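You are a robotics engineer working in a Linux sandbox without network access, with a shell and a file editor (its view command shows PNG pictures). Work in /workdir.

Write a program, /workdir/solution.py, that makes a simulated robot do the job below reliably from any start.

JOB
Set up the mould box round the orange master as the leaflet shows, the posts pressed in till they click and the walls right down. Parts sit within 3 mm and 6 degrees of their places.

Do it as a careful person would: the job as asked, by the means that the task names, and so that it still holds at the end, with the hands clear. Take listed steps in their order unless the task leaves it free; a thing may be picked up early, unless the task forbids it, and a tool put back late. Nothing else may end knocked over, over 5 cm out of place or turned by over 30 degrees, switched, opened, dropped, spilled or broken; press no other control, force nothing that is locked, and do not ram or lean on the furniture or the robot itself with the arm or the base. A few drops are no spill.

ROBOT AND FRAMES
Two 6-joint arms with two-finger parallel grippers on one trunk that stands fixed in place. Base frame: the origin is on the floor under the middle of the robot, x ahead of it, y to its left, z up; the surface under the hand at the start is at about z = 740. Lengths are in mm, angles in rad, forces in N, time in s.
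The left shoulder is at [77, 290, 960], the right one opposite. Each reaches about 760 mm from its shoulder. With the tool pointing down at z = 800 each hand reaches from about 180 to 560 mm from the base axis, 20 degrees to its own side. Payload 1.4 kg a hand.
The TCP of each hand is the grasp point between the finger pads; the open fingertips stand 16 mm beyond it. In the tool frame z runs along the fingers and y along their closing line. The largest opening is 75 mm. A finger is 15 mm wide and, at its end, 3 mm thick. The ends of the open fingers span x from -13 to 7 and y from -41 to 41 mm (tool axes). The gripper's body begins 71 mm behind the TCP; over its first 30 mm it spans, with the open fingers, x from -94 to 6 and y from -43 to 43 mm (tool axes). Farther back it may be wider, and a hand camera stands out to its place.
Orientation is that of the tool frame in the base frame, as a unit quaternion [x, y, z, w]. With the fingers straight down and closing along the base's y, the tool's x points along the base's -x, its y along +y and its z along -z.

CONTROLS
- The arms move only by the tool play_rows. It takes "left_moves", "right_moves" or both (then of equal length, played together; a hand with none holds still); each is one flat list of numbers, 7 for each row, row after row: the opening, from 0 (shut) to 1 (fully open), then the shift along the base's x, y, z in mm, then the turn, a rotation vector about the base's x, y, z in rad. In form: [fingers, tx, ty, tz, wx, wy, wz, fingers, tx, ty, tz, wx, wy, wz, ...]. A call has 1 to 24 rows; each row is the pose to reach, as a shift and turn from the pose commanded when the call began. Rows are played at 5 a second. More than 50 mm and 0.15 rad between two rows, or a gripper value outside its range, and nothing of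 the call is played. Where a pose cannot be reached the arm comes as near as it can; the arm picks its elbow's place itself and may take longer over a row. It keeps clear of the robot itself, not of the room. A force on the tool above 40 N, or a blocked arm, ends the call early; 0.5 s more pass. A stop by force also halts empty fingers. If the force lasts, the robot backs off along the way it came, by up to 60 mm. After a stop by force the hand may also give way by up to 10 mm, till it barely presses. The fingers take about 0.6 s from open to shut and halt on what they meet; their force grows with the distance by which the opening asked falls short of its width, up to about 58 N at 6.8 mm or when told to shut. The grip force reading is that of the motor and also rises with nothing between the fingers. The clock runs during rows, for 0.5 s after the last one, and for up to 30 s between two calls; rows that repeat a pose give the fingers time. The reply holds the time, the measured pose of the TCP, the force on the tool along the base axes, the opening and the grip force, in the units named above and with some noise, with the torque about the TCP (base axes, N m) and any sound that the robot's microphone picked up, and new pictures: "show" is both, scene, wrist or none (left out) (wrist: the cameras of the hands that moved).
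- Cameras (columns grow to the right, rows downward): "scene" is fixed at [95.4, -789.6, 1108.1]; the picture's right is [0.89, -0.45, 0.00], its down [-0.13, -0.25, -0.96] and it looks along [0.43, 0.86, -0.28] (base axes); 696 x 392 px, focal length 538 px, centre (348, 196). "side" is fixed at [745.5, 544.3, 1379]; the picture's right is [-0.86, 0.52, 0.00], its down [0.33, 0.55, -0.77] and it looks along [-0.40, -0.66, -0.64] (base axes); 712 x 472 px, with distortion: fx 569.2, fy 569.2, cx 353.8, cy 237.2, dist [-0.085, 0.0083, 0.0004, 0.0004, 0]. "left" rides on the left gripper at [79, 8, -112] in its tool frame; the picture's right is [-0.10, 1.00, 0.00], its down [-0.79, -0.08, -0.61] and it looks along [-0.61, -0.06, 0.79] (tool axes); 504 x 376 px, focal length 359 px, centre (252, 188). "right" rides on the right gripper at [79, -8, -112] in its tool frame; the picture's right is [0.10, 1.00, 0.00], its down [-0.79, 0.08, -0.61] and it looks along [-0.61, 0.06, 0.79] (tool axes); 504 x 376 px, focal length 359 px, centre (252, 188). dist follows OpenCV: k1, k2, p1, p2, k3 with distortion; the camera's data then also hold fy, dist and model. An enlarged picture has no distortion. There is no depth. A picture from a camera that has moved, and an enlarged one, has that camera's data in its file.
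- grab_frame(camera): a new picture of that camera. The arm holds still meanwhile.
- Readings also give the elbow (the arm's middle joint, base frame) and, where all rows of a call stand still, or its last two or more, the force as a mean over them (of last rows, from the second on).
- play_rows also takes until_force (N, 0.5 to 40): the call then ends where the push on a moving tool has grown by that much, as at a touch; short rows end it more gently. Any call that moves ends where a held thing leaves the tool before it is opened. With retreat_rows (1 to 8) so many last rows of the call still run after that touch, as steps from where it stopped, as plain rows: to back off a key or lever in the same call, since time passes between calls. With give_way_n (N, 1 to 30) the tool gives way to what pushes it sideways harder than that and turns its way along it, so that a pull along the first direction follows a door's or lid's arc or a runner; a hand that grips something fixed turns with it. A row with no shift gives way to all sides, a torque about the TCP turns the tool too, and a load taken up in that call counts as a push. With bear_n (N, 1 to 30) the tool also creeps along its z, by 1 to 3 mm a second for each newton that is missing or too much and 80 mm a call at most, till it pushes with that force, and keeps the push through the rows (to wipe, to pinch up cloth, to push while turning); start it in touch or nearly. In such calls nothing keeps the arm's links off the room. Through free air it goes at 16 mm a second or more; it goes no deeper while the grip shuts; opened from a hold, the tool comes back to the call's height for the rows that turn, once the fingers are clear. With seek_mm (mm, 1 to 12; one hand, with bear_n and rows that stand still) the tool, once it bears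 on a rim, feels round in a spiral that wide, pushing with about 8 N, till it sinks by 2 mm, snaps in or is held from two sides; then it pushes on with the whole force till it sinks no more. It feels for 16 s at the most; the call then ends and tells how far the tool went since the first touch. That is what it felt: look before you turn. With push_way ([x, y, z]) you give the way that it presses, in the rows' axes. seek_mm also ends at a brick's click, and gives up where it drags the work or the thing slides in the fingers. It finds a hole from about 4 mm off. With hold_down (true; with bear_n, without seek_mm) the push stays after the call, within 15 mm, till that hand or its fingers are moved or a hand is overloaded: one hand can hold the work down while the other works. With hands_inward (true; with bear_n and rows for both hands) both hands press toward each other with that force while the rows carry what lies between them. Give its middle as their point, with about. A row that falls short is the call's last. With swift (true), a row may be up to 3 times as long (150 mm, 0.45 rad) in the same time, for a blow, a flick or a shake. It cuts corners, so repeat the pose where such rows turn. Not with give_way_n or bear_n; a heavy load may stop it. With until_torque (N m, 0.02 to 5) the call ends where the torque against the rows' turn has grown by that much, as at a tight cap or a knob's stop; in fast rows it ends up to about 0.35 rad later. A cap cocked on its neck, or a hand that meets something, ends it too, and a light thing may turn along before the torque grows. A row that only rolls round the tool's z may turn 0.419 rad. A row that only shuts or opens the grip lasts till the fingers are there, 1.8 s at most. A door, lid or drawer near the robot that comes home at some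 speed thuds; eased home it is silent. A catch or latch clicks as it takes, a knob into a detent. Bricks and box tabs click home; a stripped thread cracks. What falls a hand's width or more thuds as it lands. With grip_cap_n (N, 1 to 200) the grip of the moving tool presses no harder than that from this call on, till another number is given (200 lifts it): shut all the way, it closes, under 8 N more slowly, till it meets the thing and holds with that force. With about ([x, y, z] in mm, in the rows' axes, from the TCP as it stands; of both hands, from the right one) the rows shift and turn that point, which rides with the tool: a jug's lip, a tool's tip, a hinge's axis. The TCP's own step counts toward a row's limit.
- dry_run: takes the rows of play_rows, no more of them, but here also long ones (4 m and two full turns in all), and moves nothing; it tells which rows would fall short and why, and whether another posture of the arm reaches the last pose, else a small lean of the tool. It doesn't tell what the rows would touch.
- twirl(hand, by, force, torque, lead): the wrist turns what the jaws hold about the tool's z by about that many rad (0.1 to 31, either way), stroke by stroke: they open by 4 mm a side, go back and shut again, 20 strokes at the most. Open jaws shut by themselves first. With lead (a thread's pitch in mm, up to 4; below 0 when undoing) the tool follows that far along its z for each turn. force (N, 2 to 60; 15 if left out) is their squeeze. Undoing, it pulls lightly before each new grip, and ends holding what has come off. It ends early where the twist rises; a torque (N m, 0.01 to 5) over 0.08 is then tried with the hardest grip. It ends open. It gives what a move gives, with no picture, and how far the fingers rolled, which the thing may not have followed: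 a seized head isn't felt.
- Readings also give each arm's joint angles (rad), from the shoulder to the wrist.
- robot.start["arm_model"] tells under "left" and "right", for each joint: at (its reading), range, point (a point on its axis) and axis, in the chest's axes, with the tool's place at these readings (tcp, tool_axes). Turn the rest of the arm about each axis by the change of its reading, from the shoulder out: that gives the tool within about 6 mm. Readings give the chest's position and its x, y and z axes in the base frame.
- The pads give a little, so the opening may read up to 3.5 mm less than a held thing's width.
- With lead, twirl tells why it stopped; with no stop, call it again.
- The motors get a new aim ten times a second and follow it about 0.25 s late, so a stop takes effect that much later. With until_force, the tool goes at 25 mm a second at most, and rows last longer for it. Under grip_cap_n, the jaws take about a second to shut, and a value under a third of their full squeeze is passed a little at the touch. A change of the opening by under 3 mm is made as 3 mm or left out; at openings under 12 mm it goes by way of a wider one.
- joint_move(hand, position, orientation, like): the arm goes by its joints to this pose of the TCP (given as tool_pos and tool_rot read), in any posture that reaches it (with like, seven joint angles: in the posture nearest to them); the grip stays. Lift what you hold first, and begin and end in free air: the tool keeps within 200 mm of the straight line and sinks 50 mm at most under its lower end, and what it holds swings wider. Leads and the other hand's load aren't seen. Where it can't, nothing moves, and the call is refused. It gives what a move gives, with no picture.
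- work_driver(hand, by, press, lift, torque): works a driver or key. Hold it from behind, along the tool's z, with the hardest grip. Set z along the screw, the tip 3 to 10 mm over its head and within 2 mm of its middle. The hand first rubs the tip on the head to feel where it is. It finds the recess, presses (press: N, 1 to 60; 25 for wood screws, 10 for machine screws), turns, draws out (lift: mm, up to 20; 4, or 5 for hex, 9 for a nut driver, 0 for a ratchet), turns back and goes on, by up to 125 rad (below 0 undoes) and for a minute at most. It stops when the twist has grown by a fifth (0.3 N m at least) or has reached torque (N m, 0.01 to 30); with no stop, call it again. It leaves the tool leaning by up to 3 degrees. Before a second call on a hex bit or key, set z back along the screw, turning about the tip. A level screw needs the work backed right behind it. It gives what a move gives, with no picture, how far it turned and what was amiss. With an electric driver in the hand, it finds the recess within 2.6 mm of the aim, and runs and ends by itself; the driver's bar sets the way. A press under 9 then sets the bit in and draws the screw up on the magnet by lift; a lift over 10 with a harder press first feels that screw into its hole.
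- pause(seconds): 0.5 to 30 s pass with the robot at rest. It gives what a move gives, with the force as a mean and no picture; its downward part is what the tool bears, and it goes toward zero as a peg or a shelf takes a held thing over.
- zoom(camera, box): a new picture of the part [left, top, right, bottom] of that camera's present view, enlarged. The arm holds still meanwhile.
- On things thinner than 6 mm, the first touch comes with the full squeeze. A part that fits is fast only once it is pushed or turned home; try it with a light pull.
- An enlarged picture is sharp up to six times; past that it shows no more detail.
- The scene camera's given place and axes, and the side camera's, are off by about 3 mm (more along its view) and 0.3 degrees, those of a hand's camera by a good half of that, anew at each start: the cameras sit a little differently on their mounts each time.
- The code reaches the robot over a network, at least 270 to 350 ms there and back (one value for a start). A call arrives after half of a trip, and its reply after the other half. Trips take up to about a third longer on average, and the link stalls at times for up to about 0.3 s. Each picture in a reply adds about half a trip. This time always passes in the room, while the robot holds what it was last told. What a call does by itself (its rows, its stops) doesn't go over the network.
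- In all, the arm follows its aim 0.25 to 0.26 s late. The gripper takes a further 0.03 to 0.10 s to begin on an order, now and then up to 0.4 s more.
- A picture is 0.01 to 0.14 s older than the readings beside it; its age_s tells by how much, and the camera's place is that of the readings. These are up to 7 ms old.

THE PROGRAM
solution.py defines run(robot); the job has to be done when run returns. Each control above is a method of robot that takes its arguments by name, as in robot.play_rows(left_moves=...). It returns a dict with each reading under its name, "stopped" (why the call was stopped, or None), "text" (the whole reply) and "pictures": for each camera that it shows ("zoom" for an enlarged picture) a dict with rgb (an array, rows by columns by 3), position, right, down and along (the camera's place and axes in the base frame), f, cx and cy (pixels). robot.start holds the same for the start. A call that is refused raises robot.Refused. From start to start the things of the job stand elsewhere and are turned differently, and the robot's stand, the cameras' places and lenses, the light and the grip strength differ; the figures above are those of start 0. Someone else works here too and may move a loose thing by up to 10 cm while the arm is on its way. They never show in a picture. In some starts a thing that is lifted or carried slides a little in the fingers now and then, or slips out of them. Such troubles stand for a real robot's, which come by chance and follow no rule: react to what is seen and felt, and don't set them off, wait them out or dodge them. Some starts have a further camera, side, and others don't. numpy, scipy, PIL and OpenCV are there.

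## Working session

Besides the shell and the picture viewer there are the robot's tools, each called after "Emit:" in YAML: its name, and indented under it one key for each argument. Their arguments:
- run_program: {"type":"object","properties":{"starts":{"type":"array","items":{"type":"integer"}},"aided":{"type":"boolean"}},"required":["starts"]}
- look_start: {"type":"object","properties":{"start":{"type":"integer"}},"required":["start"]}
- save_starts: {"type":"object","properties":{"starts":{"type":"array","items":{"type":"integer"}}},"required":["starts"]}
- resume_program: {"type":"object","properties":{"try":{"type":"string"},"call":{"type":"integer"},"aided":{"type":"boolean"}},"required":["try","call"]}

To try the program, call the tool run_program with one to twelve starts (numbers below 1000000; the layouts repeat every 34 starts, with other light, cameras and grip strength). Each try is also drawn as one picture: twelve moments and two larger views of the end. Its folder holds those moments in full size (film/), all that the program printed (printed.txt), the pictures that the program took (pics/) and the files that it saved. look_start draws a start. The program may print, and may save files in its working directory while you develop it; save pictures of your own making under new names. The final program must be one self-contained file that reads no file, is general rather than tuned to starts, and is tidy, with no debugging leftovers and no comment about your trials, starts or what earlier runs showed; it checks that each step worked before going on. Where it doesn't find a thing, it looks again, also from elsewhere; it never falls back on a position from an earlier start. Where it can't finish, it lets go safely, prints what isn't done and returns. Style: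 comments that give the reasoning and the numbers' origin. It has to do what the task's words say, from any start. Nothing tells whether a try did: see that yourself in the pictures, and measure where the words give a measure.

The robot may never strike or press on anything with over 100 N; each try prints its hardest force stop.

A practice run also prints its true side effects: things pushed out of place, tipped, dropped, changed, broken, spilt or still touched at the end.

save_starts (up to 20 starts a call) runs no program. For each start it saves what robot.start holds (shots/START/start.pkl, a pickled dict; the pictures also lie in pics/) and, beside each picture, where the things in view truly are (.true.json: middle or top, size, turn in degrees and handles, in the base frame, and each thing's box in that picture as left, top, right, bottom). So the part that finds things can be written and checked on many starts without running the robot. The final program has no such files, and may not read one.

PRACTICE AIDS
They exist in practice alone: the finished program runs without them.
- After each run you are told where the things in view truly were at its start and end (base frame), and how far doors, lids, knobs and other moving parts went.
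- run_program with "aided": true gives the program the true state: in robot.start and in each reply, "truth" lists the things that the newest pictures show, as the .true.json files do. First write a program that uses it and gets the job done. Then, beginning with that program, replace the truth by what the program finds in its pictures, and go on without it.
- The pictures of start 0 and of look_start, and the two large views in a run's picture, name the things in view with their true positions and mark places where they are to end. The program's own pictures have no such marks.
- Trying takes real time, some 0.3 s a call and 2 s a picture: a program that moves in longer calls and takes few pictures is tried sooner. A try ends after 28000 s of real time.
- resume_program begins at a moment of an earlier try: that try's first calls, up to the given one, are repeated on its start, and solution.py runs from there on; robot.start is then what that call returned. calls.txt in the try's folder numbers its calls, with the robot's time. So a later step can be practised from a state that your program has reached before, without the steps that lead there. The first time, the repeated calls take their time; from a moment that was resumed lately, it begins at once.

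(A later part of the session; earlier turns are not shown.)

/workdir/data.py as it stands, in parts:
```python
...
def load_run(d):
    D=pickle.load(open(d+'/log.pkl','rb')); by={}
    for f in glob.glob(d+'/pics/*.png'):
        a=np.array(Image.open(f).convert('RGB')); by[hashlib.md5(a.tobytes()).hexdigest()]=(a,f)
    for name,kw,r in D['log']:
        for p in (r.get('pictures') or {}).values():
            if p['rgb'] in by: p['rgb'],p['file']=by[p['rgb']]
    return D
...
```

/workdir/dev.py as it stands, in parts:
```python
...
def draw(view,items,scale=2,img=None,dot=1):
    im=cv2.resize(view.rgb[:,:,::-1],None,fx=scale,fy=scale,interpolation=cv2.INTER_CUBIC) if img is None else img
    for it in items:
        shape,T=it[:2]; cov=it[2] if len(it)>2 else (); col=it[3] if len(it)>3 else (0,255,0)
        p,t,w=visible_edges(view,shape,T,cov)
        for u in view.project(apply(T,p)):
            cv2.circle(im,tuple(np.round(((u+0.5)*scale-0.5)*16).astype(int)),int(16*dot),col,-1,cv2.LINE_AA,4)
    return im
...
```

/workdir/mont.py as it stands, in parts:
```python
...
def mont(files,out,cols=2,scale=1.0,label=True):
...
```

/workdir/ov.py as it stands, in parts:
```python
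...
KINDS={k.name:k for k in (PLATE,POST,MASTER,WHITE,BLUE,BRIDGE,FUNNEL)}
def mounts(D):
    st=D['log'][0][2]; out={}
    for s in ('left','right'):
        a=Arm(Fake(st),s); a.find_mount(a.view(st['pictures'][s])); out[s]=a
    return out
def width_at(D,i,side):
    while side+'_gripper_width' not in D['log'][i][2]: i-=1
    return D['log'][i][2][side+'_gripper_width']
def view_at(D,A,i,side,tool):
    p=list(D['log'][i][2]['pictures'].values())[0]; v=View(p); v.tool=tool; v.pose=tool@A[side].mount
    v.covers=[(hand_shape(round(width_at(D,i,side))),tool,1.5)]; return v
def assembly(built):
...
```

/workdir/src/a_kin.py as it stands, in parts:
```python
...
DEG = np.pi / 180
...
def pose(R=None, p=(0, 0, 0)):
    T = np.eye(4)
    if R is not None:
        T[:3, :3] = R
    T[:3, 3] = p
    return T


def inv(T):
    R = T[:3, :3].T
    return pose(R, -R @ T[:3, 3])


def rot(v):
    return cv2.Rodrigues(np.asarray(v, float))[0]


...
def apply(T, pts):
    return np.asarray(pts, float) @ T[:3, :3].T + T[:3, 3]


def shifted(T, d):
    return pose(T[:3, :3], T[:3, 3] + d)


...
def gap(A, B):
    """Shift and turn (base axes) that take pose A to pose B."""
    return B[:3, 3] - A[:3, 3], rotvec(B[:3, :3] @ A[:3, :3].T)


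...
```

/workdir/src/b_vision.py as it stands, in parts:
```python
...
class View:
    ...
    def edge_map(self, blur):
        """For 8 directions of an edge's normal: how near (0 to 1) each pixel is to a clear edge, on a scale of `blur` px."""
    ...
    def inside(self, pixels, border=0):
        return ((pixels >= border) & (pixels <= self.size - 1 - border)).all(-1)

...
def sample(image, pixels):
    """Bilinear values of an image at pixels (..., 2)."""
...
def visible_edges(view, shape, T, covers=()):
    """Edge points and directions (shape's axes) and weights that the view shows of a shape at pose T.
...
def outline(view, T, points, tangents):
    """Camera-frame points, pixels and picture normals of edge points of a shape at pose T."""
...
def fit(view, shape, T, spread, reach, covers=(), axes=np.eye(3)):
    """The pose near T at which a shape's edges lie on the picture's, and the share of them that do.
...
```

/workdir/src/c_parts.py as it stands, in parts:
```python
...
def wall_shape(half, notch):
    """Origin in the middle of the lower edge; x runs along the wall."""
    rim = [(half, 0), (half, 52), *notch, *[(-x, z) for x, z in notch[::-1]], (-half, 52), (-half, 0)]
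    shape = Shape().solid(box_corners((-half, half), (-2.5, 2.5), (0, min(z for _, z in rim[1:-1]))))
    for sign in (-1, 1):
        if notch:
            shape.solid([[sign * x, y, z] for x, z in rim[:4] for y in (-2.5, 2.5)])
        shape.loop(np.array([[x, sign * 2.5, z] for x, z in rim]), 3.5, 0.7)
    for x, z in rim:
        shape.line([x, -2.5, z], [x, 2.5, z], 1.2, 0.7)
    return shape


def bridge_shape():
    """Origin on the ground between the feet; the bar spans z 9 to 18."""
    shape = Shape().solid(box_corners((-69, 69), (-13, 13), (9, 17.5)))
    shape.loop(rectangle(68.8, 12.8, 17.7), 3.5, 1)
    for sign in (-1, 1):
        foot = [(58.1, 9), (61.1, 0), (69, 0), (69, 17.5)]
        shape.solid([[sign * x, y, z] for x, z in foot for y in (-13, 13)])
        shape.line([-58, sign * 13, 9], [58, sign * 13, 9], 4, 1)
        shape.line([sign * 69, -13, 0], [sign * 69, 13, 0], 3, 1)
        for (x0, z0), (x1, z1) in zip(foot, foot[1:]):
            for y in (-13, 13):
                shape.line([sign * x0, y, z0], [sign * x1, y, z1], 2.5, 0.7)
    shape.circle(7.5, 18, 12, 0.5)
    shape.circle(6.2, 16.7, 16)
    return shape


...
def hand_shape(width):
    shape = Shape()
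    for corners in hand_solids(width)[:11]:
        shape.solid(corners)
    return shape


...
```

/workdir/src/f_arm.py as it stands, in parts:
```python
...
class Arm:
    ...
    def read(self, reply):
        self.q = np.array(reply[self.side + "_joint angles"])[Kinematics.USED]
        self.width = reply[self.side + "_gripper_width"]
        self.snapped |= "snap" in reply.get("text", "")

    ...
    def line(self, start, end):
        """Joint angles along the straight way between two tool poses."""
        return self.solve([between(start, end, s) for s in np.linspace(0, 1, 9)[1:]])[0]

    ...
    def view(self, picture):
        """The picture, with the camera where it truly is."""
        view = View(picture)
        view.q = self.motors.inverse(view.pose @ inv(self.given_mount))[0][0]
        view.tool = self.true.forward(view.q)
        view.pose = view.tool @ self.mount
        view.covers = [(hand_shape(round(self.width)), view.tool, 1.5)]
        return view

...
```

View /workdir/pics/m.png

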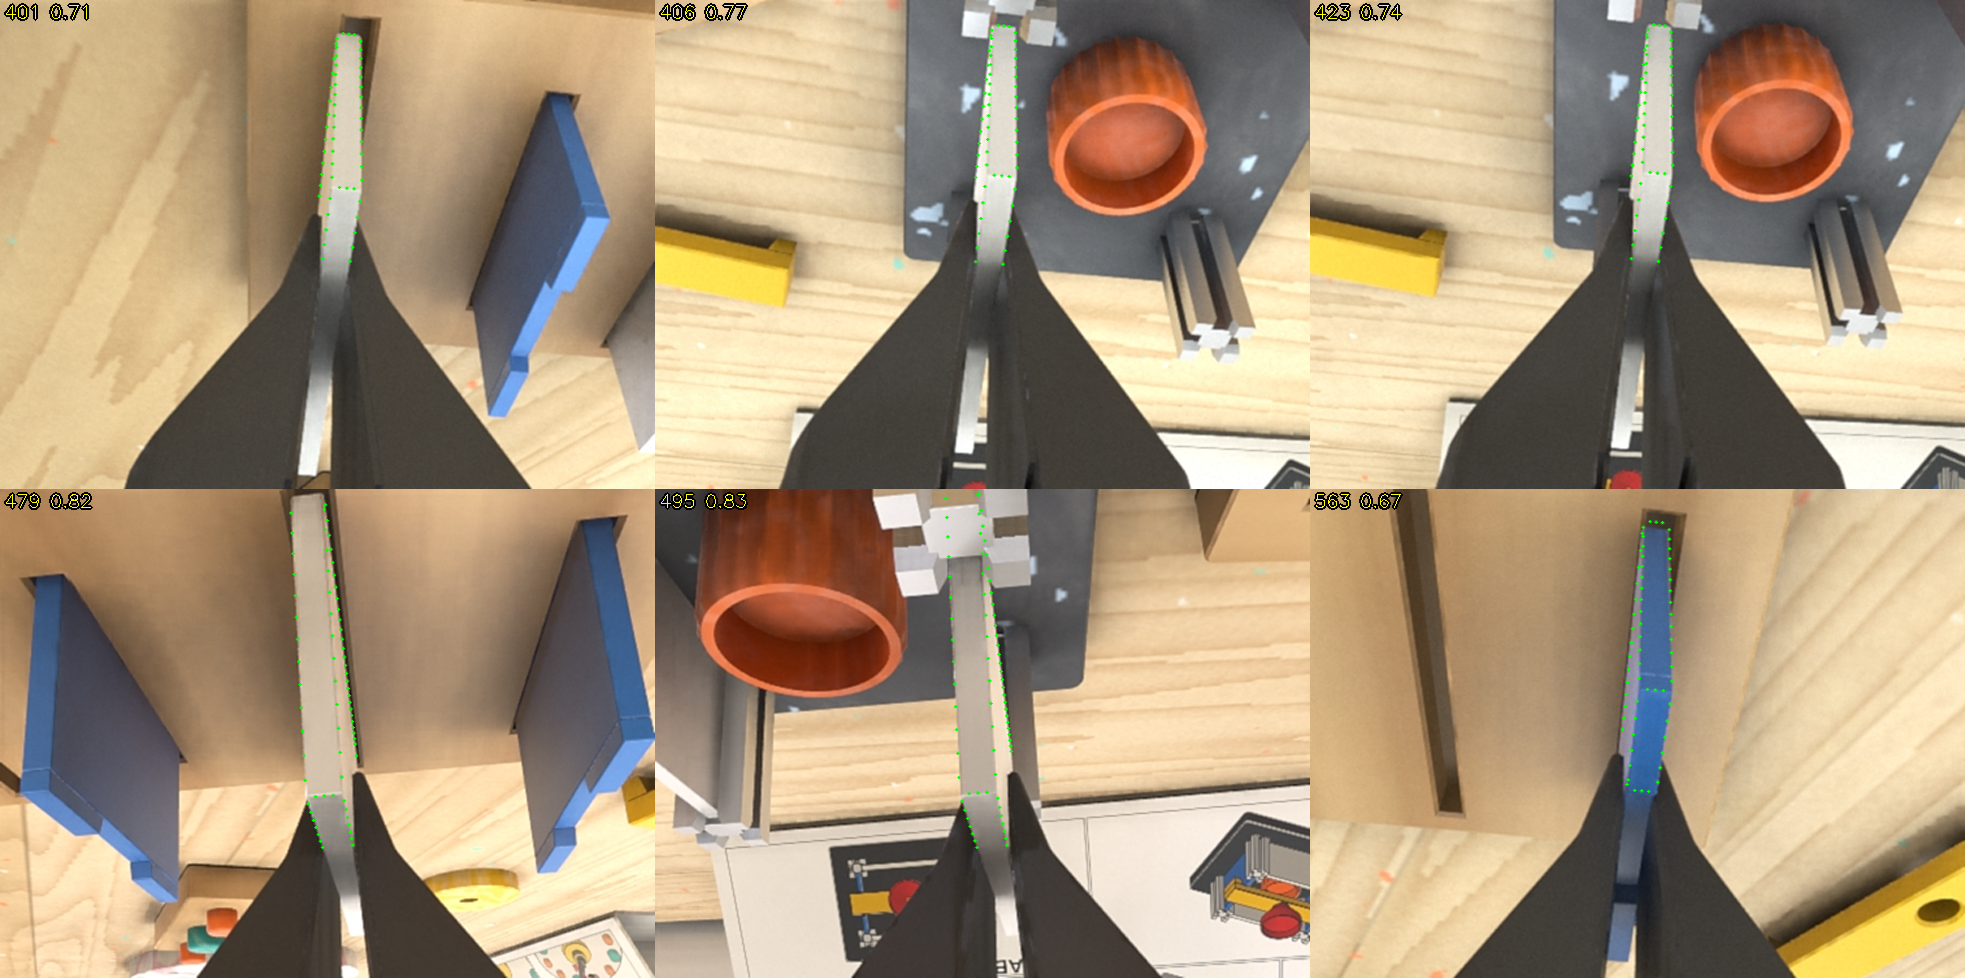

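```bash
cd /workdir && python3 - <<'E'
s=open('src/c_parts.py').read()
s=s.replace("""    for x, z in rim:
        shape.line([x, -2.5, z], [x, 2.5, z], 1.2, 0.7)
    return shape""","""    # Seen edge-on, as it is in the hand, only the short edges tell where a wall is along itself.
    for x, z in rim:
        shape.line([x, -2.5, z], [x, 2.5, z], 0.6, 0.7, 1.5)
    for x in (-half, half) if notch else ():
        shape.line([x, -2.5, 48], [x, 2.5, 48], 0.6, 0.7, 0.5)      # a seam
    return shape""")
s=s.replace("""        shape.line([sign * 69, -13, 0], [sign * 69, 13, 0], 3, 1)
""","""        for z in (0, 9):            # the foot's lower edge, and its seam with the bar
            shape.line([sign * 69, -13, z], [sign * 69, 13, z], 3, 1)
""")
open('src/c_parts.py','w').write(s)

s=open('src/b_vision.py').read()
s+='''

def best_fit(view, shape, T, others, spread, reach, covers=(), axes=np.eye(3)):
    """Fits from T and from other poses that the thing may have jumped to, which have to fit clearly better."""
    fits = [fit(view, shape, start, spread, r, covers, axes) for start, r in [(T, reach), (T, reach / 2), *product(others, [2.5])]]
    return max(fits, key=lambda found: found[1] - 0.08 * min(np.linalg.norm(apply(found[0], shape.points) - apply(T, shape.points), axis=1).mean() / 6, 1))


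def sweep(view, shape, poses, shifts, covers=(), most=4):
    """Tries each pose at many shifts, 2 mm apart, in a wide picture; gives those where most edges meet the picture's."""
    found = []
    for T in poses:
        points, tangents, weights = visible_edges(view, shape, T, [*view.covers, *covers])
        if len(points) >= 12:
            some = np.searchsorted(np.cumsum(weights), (np.arange(150) + 0.5) / 150 * weights.sum())
            local, _, normals = outline(view, T, points[some], tangents[some])
            pixels = view.pixels(local + (shifts @ view.pose[:3, :3])[:, None])
            layer = np.round(np.arctan2(normals[:, 1], normals[:, 0]) / (np.pi / 8)) % 8
            edges = view.edge_map(int(np.clip(round(view.f / np.median(local[:, 2])), 1, 4))).reshape(-1, view.size[0])
            scores = (sample(edges, pixels + layer[:, None] * [0, view.size[1]]) * view.inside(pixels, 1)).mean(1)
            for _ in range(2):
                found.append((scores.max(), shifted(T, shifts[scores.argmax()])))
                scores[np.linalg.norm(shifts - shifts[scores.argmax()], axis=1) < 4.5] = 0
    return [T for _, T in sorted(found, key=lambda entry: -entry[0])[:most]]


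def lattice(x, y, z):
    """Points 2 mm apart in a box of these half sizes."""
    return np.array(list(product(*(np.arange(-(half // 2) * 2, half + 0.1, 2.0) for half in (x, y, z)))))
'''
open('src/b_vision.py','w').write(s)

s=open('src/f_arm.py').read()
s=s.replace("view.covers = [(hand_shape(round(self.width)), view.tool, 1.5)]","view.covers = [(hand_shape(round(self.width + 1)), view.tool, 0.0 if self.held else 1.5)]")
open('src/f_arm.py','w').write(s)
s=open('ov.py').read()
s=s.replace("v.covers=[(hand_shape(round(width_at(D,i,side))),tool,1.5)]","v.covers=[(hand_shape(round(width_at(D,i,side)+1)),tool,0.)]")
open('ov.py','w').write(s)
E
cat > t19.py <<'E'
from ov import *
D=load_run('runs/013_start40'); A=mounts(D)
H=[n for n in D['notes'] if n[1]=='held' and n[3] in('white wall','blue wall','bridge')]
last=None; ims=[]
for n in H:
    i,_,side,name,sup,old,new,tool=n; k=KINDS[name]
    g=max([m for m in D['notes'] if m[1]=='gripped' and m[0]<i],key=lambda m:m[0])
    if g[0]!=last: last=g[0]; nominal=cur=old; print(name,side)
    v=view_at(D,A,i,side,tool)
    others=[tool@pose(rot([0,a*DEG,0]),[x,0,z])@cur for x in(-3,0,3) for z in(-4,0,4) for a in (0,)]
    T,s=best_fit(v,k.shape,tool@cur,others,(3,1,3,1.5,5,1.5),4,(),tool[:3,:3])
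    sh,tn=gap(nominal,inv(tool)@T)
    tr=[t for t in D['log'][i][2]['truth'] if name.split()[0] in t['name'] and t['centre'][2]>778]
    tr=min(tr,key=lambda t:np.linalg.norm(t['centre']-apply(T,k.middle))) if tr else None
    print(i,'%.2f'%s,sh,tn/DEG,None if tr is None else apply(T,k.middle)-tr['centre'])
    if i in(401,406,479,563,595,601): ims.append(draw(v,[(k.shape,T,v.covers)],1.3))
    if i<g[0]+4: cur=inv(tool)@T
mont(ims,'pics/m.png',3)
E
python3 t19.py
```

```text
white wall right
401 0.71 [-1.61  0.06 -2.1 ] [-0.01 -1.23 -0.02] [1.63 2.05 2.35]
403 0.68 [-1.51 -0.08 -2.6 ] [ 0.13 -1.27 -0.06] [2.32 2.17 0.3 ]
406 0.70 [-1.06 -0.23 -4.77] [-0.05 -1.7   0.17] [0.91 1.15 2.14]
411 0.61 [-1.75 -0.07 -1.58] [ 0.25 -1.06 -0.02] [ 3.65 -1.01 -0.52]
415 0.62 [-1.59 -0.1  -2.18] [ 0.16 -1.21  0.  ] [ 3.74 -0.69 -0.21]
419 0.62 [-1.58 -0.12 -2.54] [ 0.16 -1.35  0.  ] [ 4.2  -0.86 -0.14]
423 0.62 [-1.55 -0.1  -2.5 ] [ 0.14 -1.31  0.  ] [ 3.47 -1.19 -2.08]
426 0.67 [-1.73 -0.11 -1.57] [ 0.2  -1.08  0.06] [ 4.08 -0.19 -0.91]
433 0.62 [-1.58 -0.11 -2.13] [ 0.18 -1.15  0.04] [ 3.78 -0.29 -0.51]
439 0.60 [-1.61 -0.1  -2.36] [ 0.17 -1.25 -0.01] [ 4.24 -0.6   0.17]
443 0.62 [-1.66 -0.11 -2.5 ] [ 0.16 -1.41 -0.  ] [ 3.74 -1.38 -2.32]
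446 0.69 [ 1.98 -0.03 -1.65] [ 0.08  1.47 -0.26] [ 1.22 -0.43 -2.36]
449 0.64 [-1.77 -0.11 -1.7 ] [ 0.2  -1.22  0.05] [ 3.01  0.76 -0.51]
452 0.70 [-1.13 -0.24 -4.85] [-0.04 -1.88  0.2 ] [1.86 1.12 2.66]
456 0.57 [ 3.17  0.03 -1.1 ] [ 0.14  2.54 -0.44] [ 0.46  0.26 -1.99]
461 0.37 [-1.69  1.75 -1.84] [-1.72 -1.16  0.38] [ 2.59  1.11 -0.01]
white wall left
479 0.77 [-0.02 -0.02 -2.86] [ 0.24  0.21 -0.15] [4.67 1.02 5.65]
481 0.77 [-1.24 -0.05 -1.07] [ 0.   -0.22 -0.01] [4.26 2.32 0.36]
484 0.74 [-0.23 -0.01 -1.97] [ 0.03  0.13 -0.04] [2.6  3.04 0.73]
491 0.74 [-1.17 -0.04 -0.97] [-0.03 -0.1  -0.04] [3.63 2.4  0.27]
495 0.65 [-0.62 -0.03 -1.77] [ 0.07 -0.1  -0.18] [0.99 0.94 0.18]
500 0.35 [ 0.1  -0.56 -1.45] [ 0.15 -1.35 -0.51] [0.58 0.09 0.03]
501 0.33 [-0.13 -0.67 -1.29] [ 0.28 -1.11 -0.55] [0.98 0.05 0.15]
blue wall left
518 0.74 [ 0.75  0.19 -3.06] [-0.18 -0.12 -0.11] [ 6.7  -0.53  6.24]
520 0.73 [-1.81 -0.06  0.14] [-0.18 -0.5  -0.19] [ 3.48 -1.4  -1.99]
523 0.71 [-1.59 -0.05 -0.18] [-0.17 -0.53 -0.2 ] [ 1.5  -2.59 -2.96]
528 0.72 [-1.92 -0.09  0.26] [-0.17 -0.55 -0.1 ] [ 3.1  -1.96 -1.85]
535 0.70 [-2.   -0.06  0.36] [-0.2  -0.56 -0.18] [ 3.33 -0.63 -1.79]
539 0.60 [ 0.6   0.02 -2.71] [-0.06 -0.08 -0.24] [ 2.68  2.48 -1.49]
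544 0.30 [-1.13 -0.53 -0.73] [-0.14 -2.01 -0.95] [ 1.72 -0.46 -1.12]
545 0.29 [-0.77 -0.51 -1.17] [-0.13 -1.95 -0.94] [ 1.7   0.06 -0.98]
blue wall right
563 0.74 [-2.22 -0.18 -0.35] [ 0.17 -1.04  0.17] [ 1.02 -0.88 -0.52]
566 0.69 [-2.23 -0.1  -0.56] [ 0.03 -1.13  0.18] [ 2.81  3.64 -0.22]
569 0.67 [-2.21 -0.07 -0.54] [-0.   -1.11  0.25] [3.26 2.35 0.66]
573 0.55 [-1.93 -0.06 -0.77] [-0.05 -0.98  0.23] [3.93 0.95 0.36]
578 0.33 [-1.97  0.64 -0.37] [-0.65 -0.13  0.01] [2.95 1.22 0.56]
bridge right
595 0.59 [-4.28 -0.05 -0.63] [-0.27  0.3  -0.17] None
598 0.67 [-4.94 -0.29  0.32] [-0.35 -0.21 -0.1 ] [1.79 0.65 0.16]
601 0.64 [-4.11 -0.31 -1.3 ] [ 0.05  0.54 -0.17] [ 0.3  -0.29  1.05]
608 0.66 [-3.42 -0.33 -1.82] [ 0.07  0.39 -0.15] [0.09 0.06 1.84]
612 0.64 [-4.   -0.34 -1.3 ] [ 0.13  0.93 -0.23] [-0.9   0.89 -0.44]
615 0.66 [-4.02 -0.31 -1.3 ] [ 0.1   0.94 -0.24] [-0.32  0.81  2.48]
619 0.66 [-4.91 -0.3   0.38] [-0.3   0.19 -0.12] [ 1.44 -0.26 -0.78]
622 0.67 [-4.9  -0.3   0.44] [-0.24  0.25 -0.15] [ 2.4  -0.64  0.01]
626 0.65 [-3.99 -0.33 -1.29] [ 0.11  1.09 -0.23] [ 0.41 -1.76 -0.24]
629 0.66 [-3.97 -0.31 -1.28] [ 0.09  1.14 -0.24] [ 1.44 -1.67  1.79]
633 0.67 [-3.96 -0.32 -1.3 ] [ 0.15  1.19 -0.27] [ 0.45 -1.44 -0.23]
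636 0.65 [-3.99 -0.31 -1.31] [ 0.02  1.21 -0.18] [ 1.   -0.32  2.43]
640 0.66 [-3.96 -0.31 -1.3 ] [ 0.06  1.36 -0.22] [-0.34 -1.29 -0.  ]
```

View /workdir/pics/m.png

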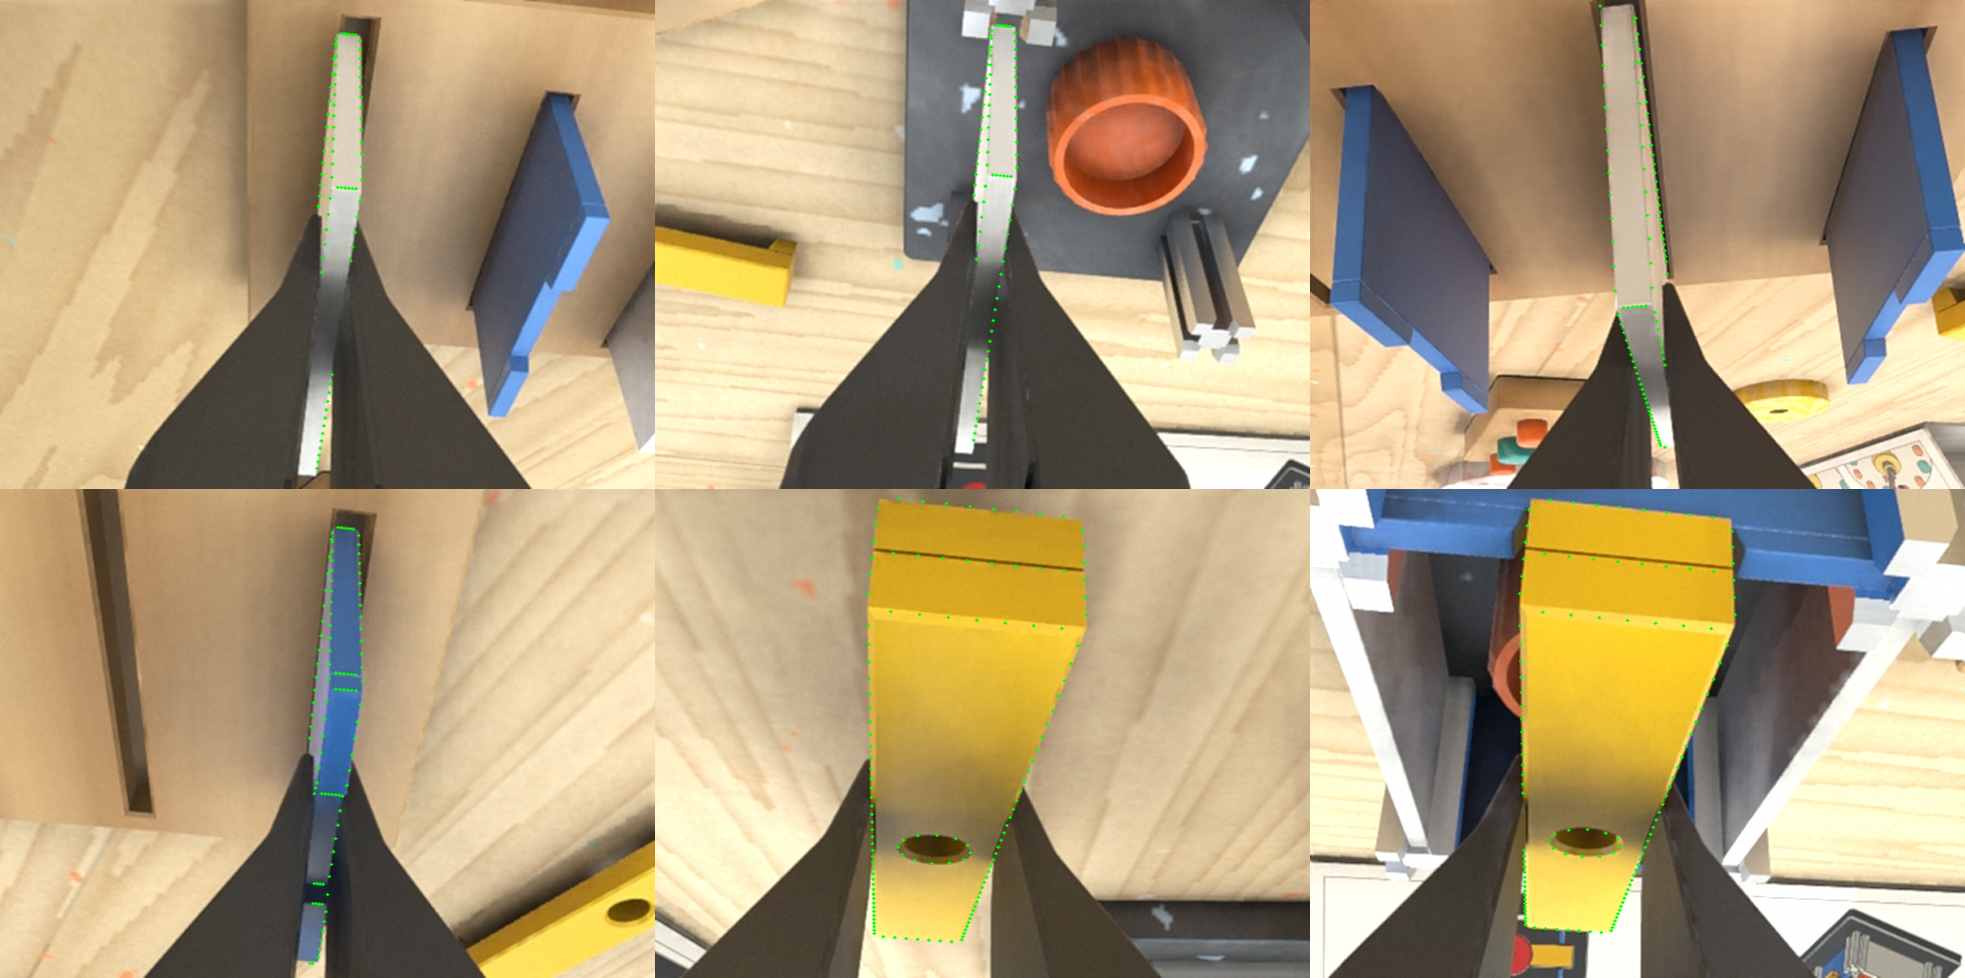

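```bash
cd /workdir && wc -l src/*.py && cat build.sh
```

```text
  169 src/a_kin.py
  305 src/b_vision.py
  278 src/c_parts.py
  112 src/d_find.py
   53 src/dev_log.py
  174 src/e_plan.py
  225 src/f_arm.py
  214 src/g_scene.py
  231 src/h_job.py
 1761 total
#!/bin/sh
# build.sh [extra files...]: development build with the logging wrapper
cd /workdir && cat src/[a-z]_*.py "$@" src/dev_log.py > solution.py && python3 -m py_compile solution.py
```

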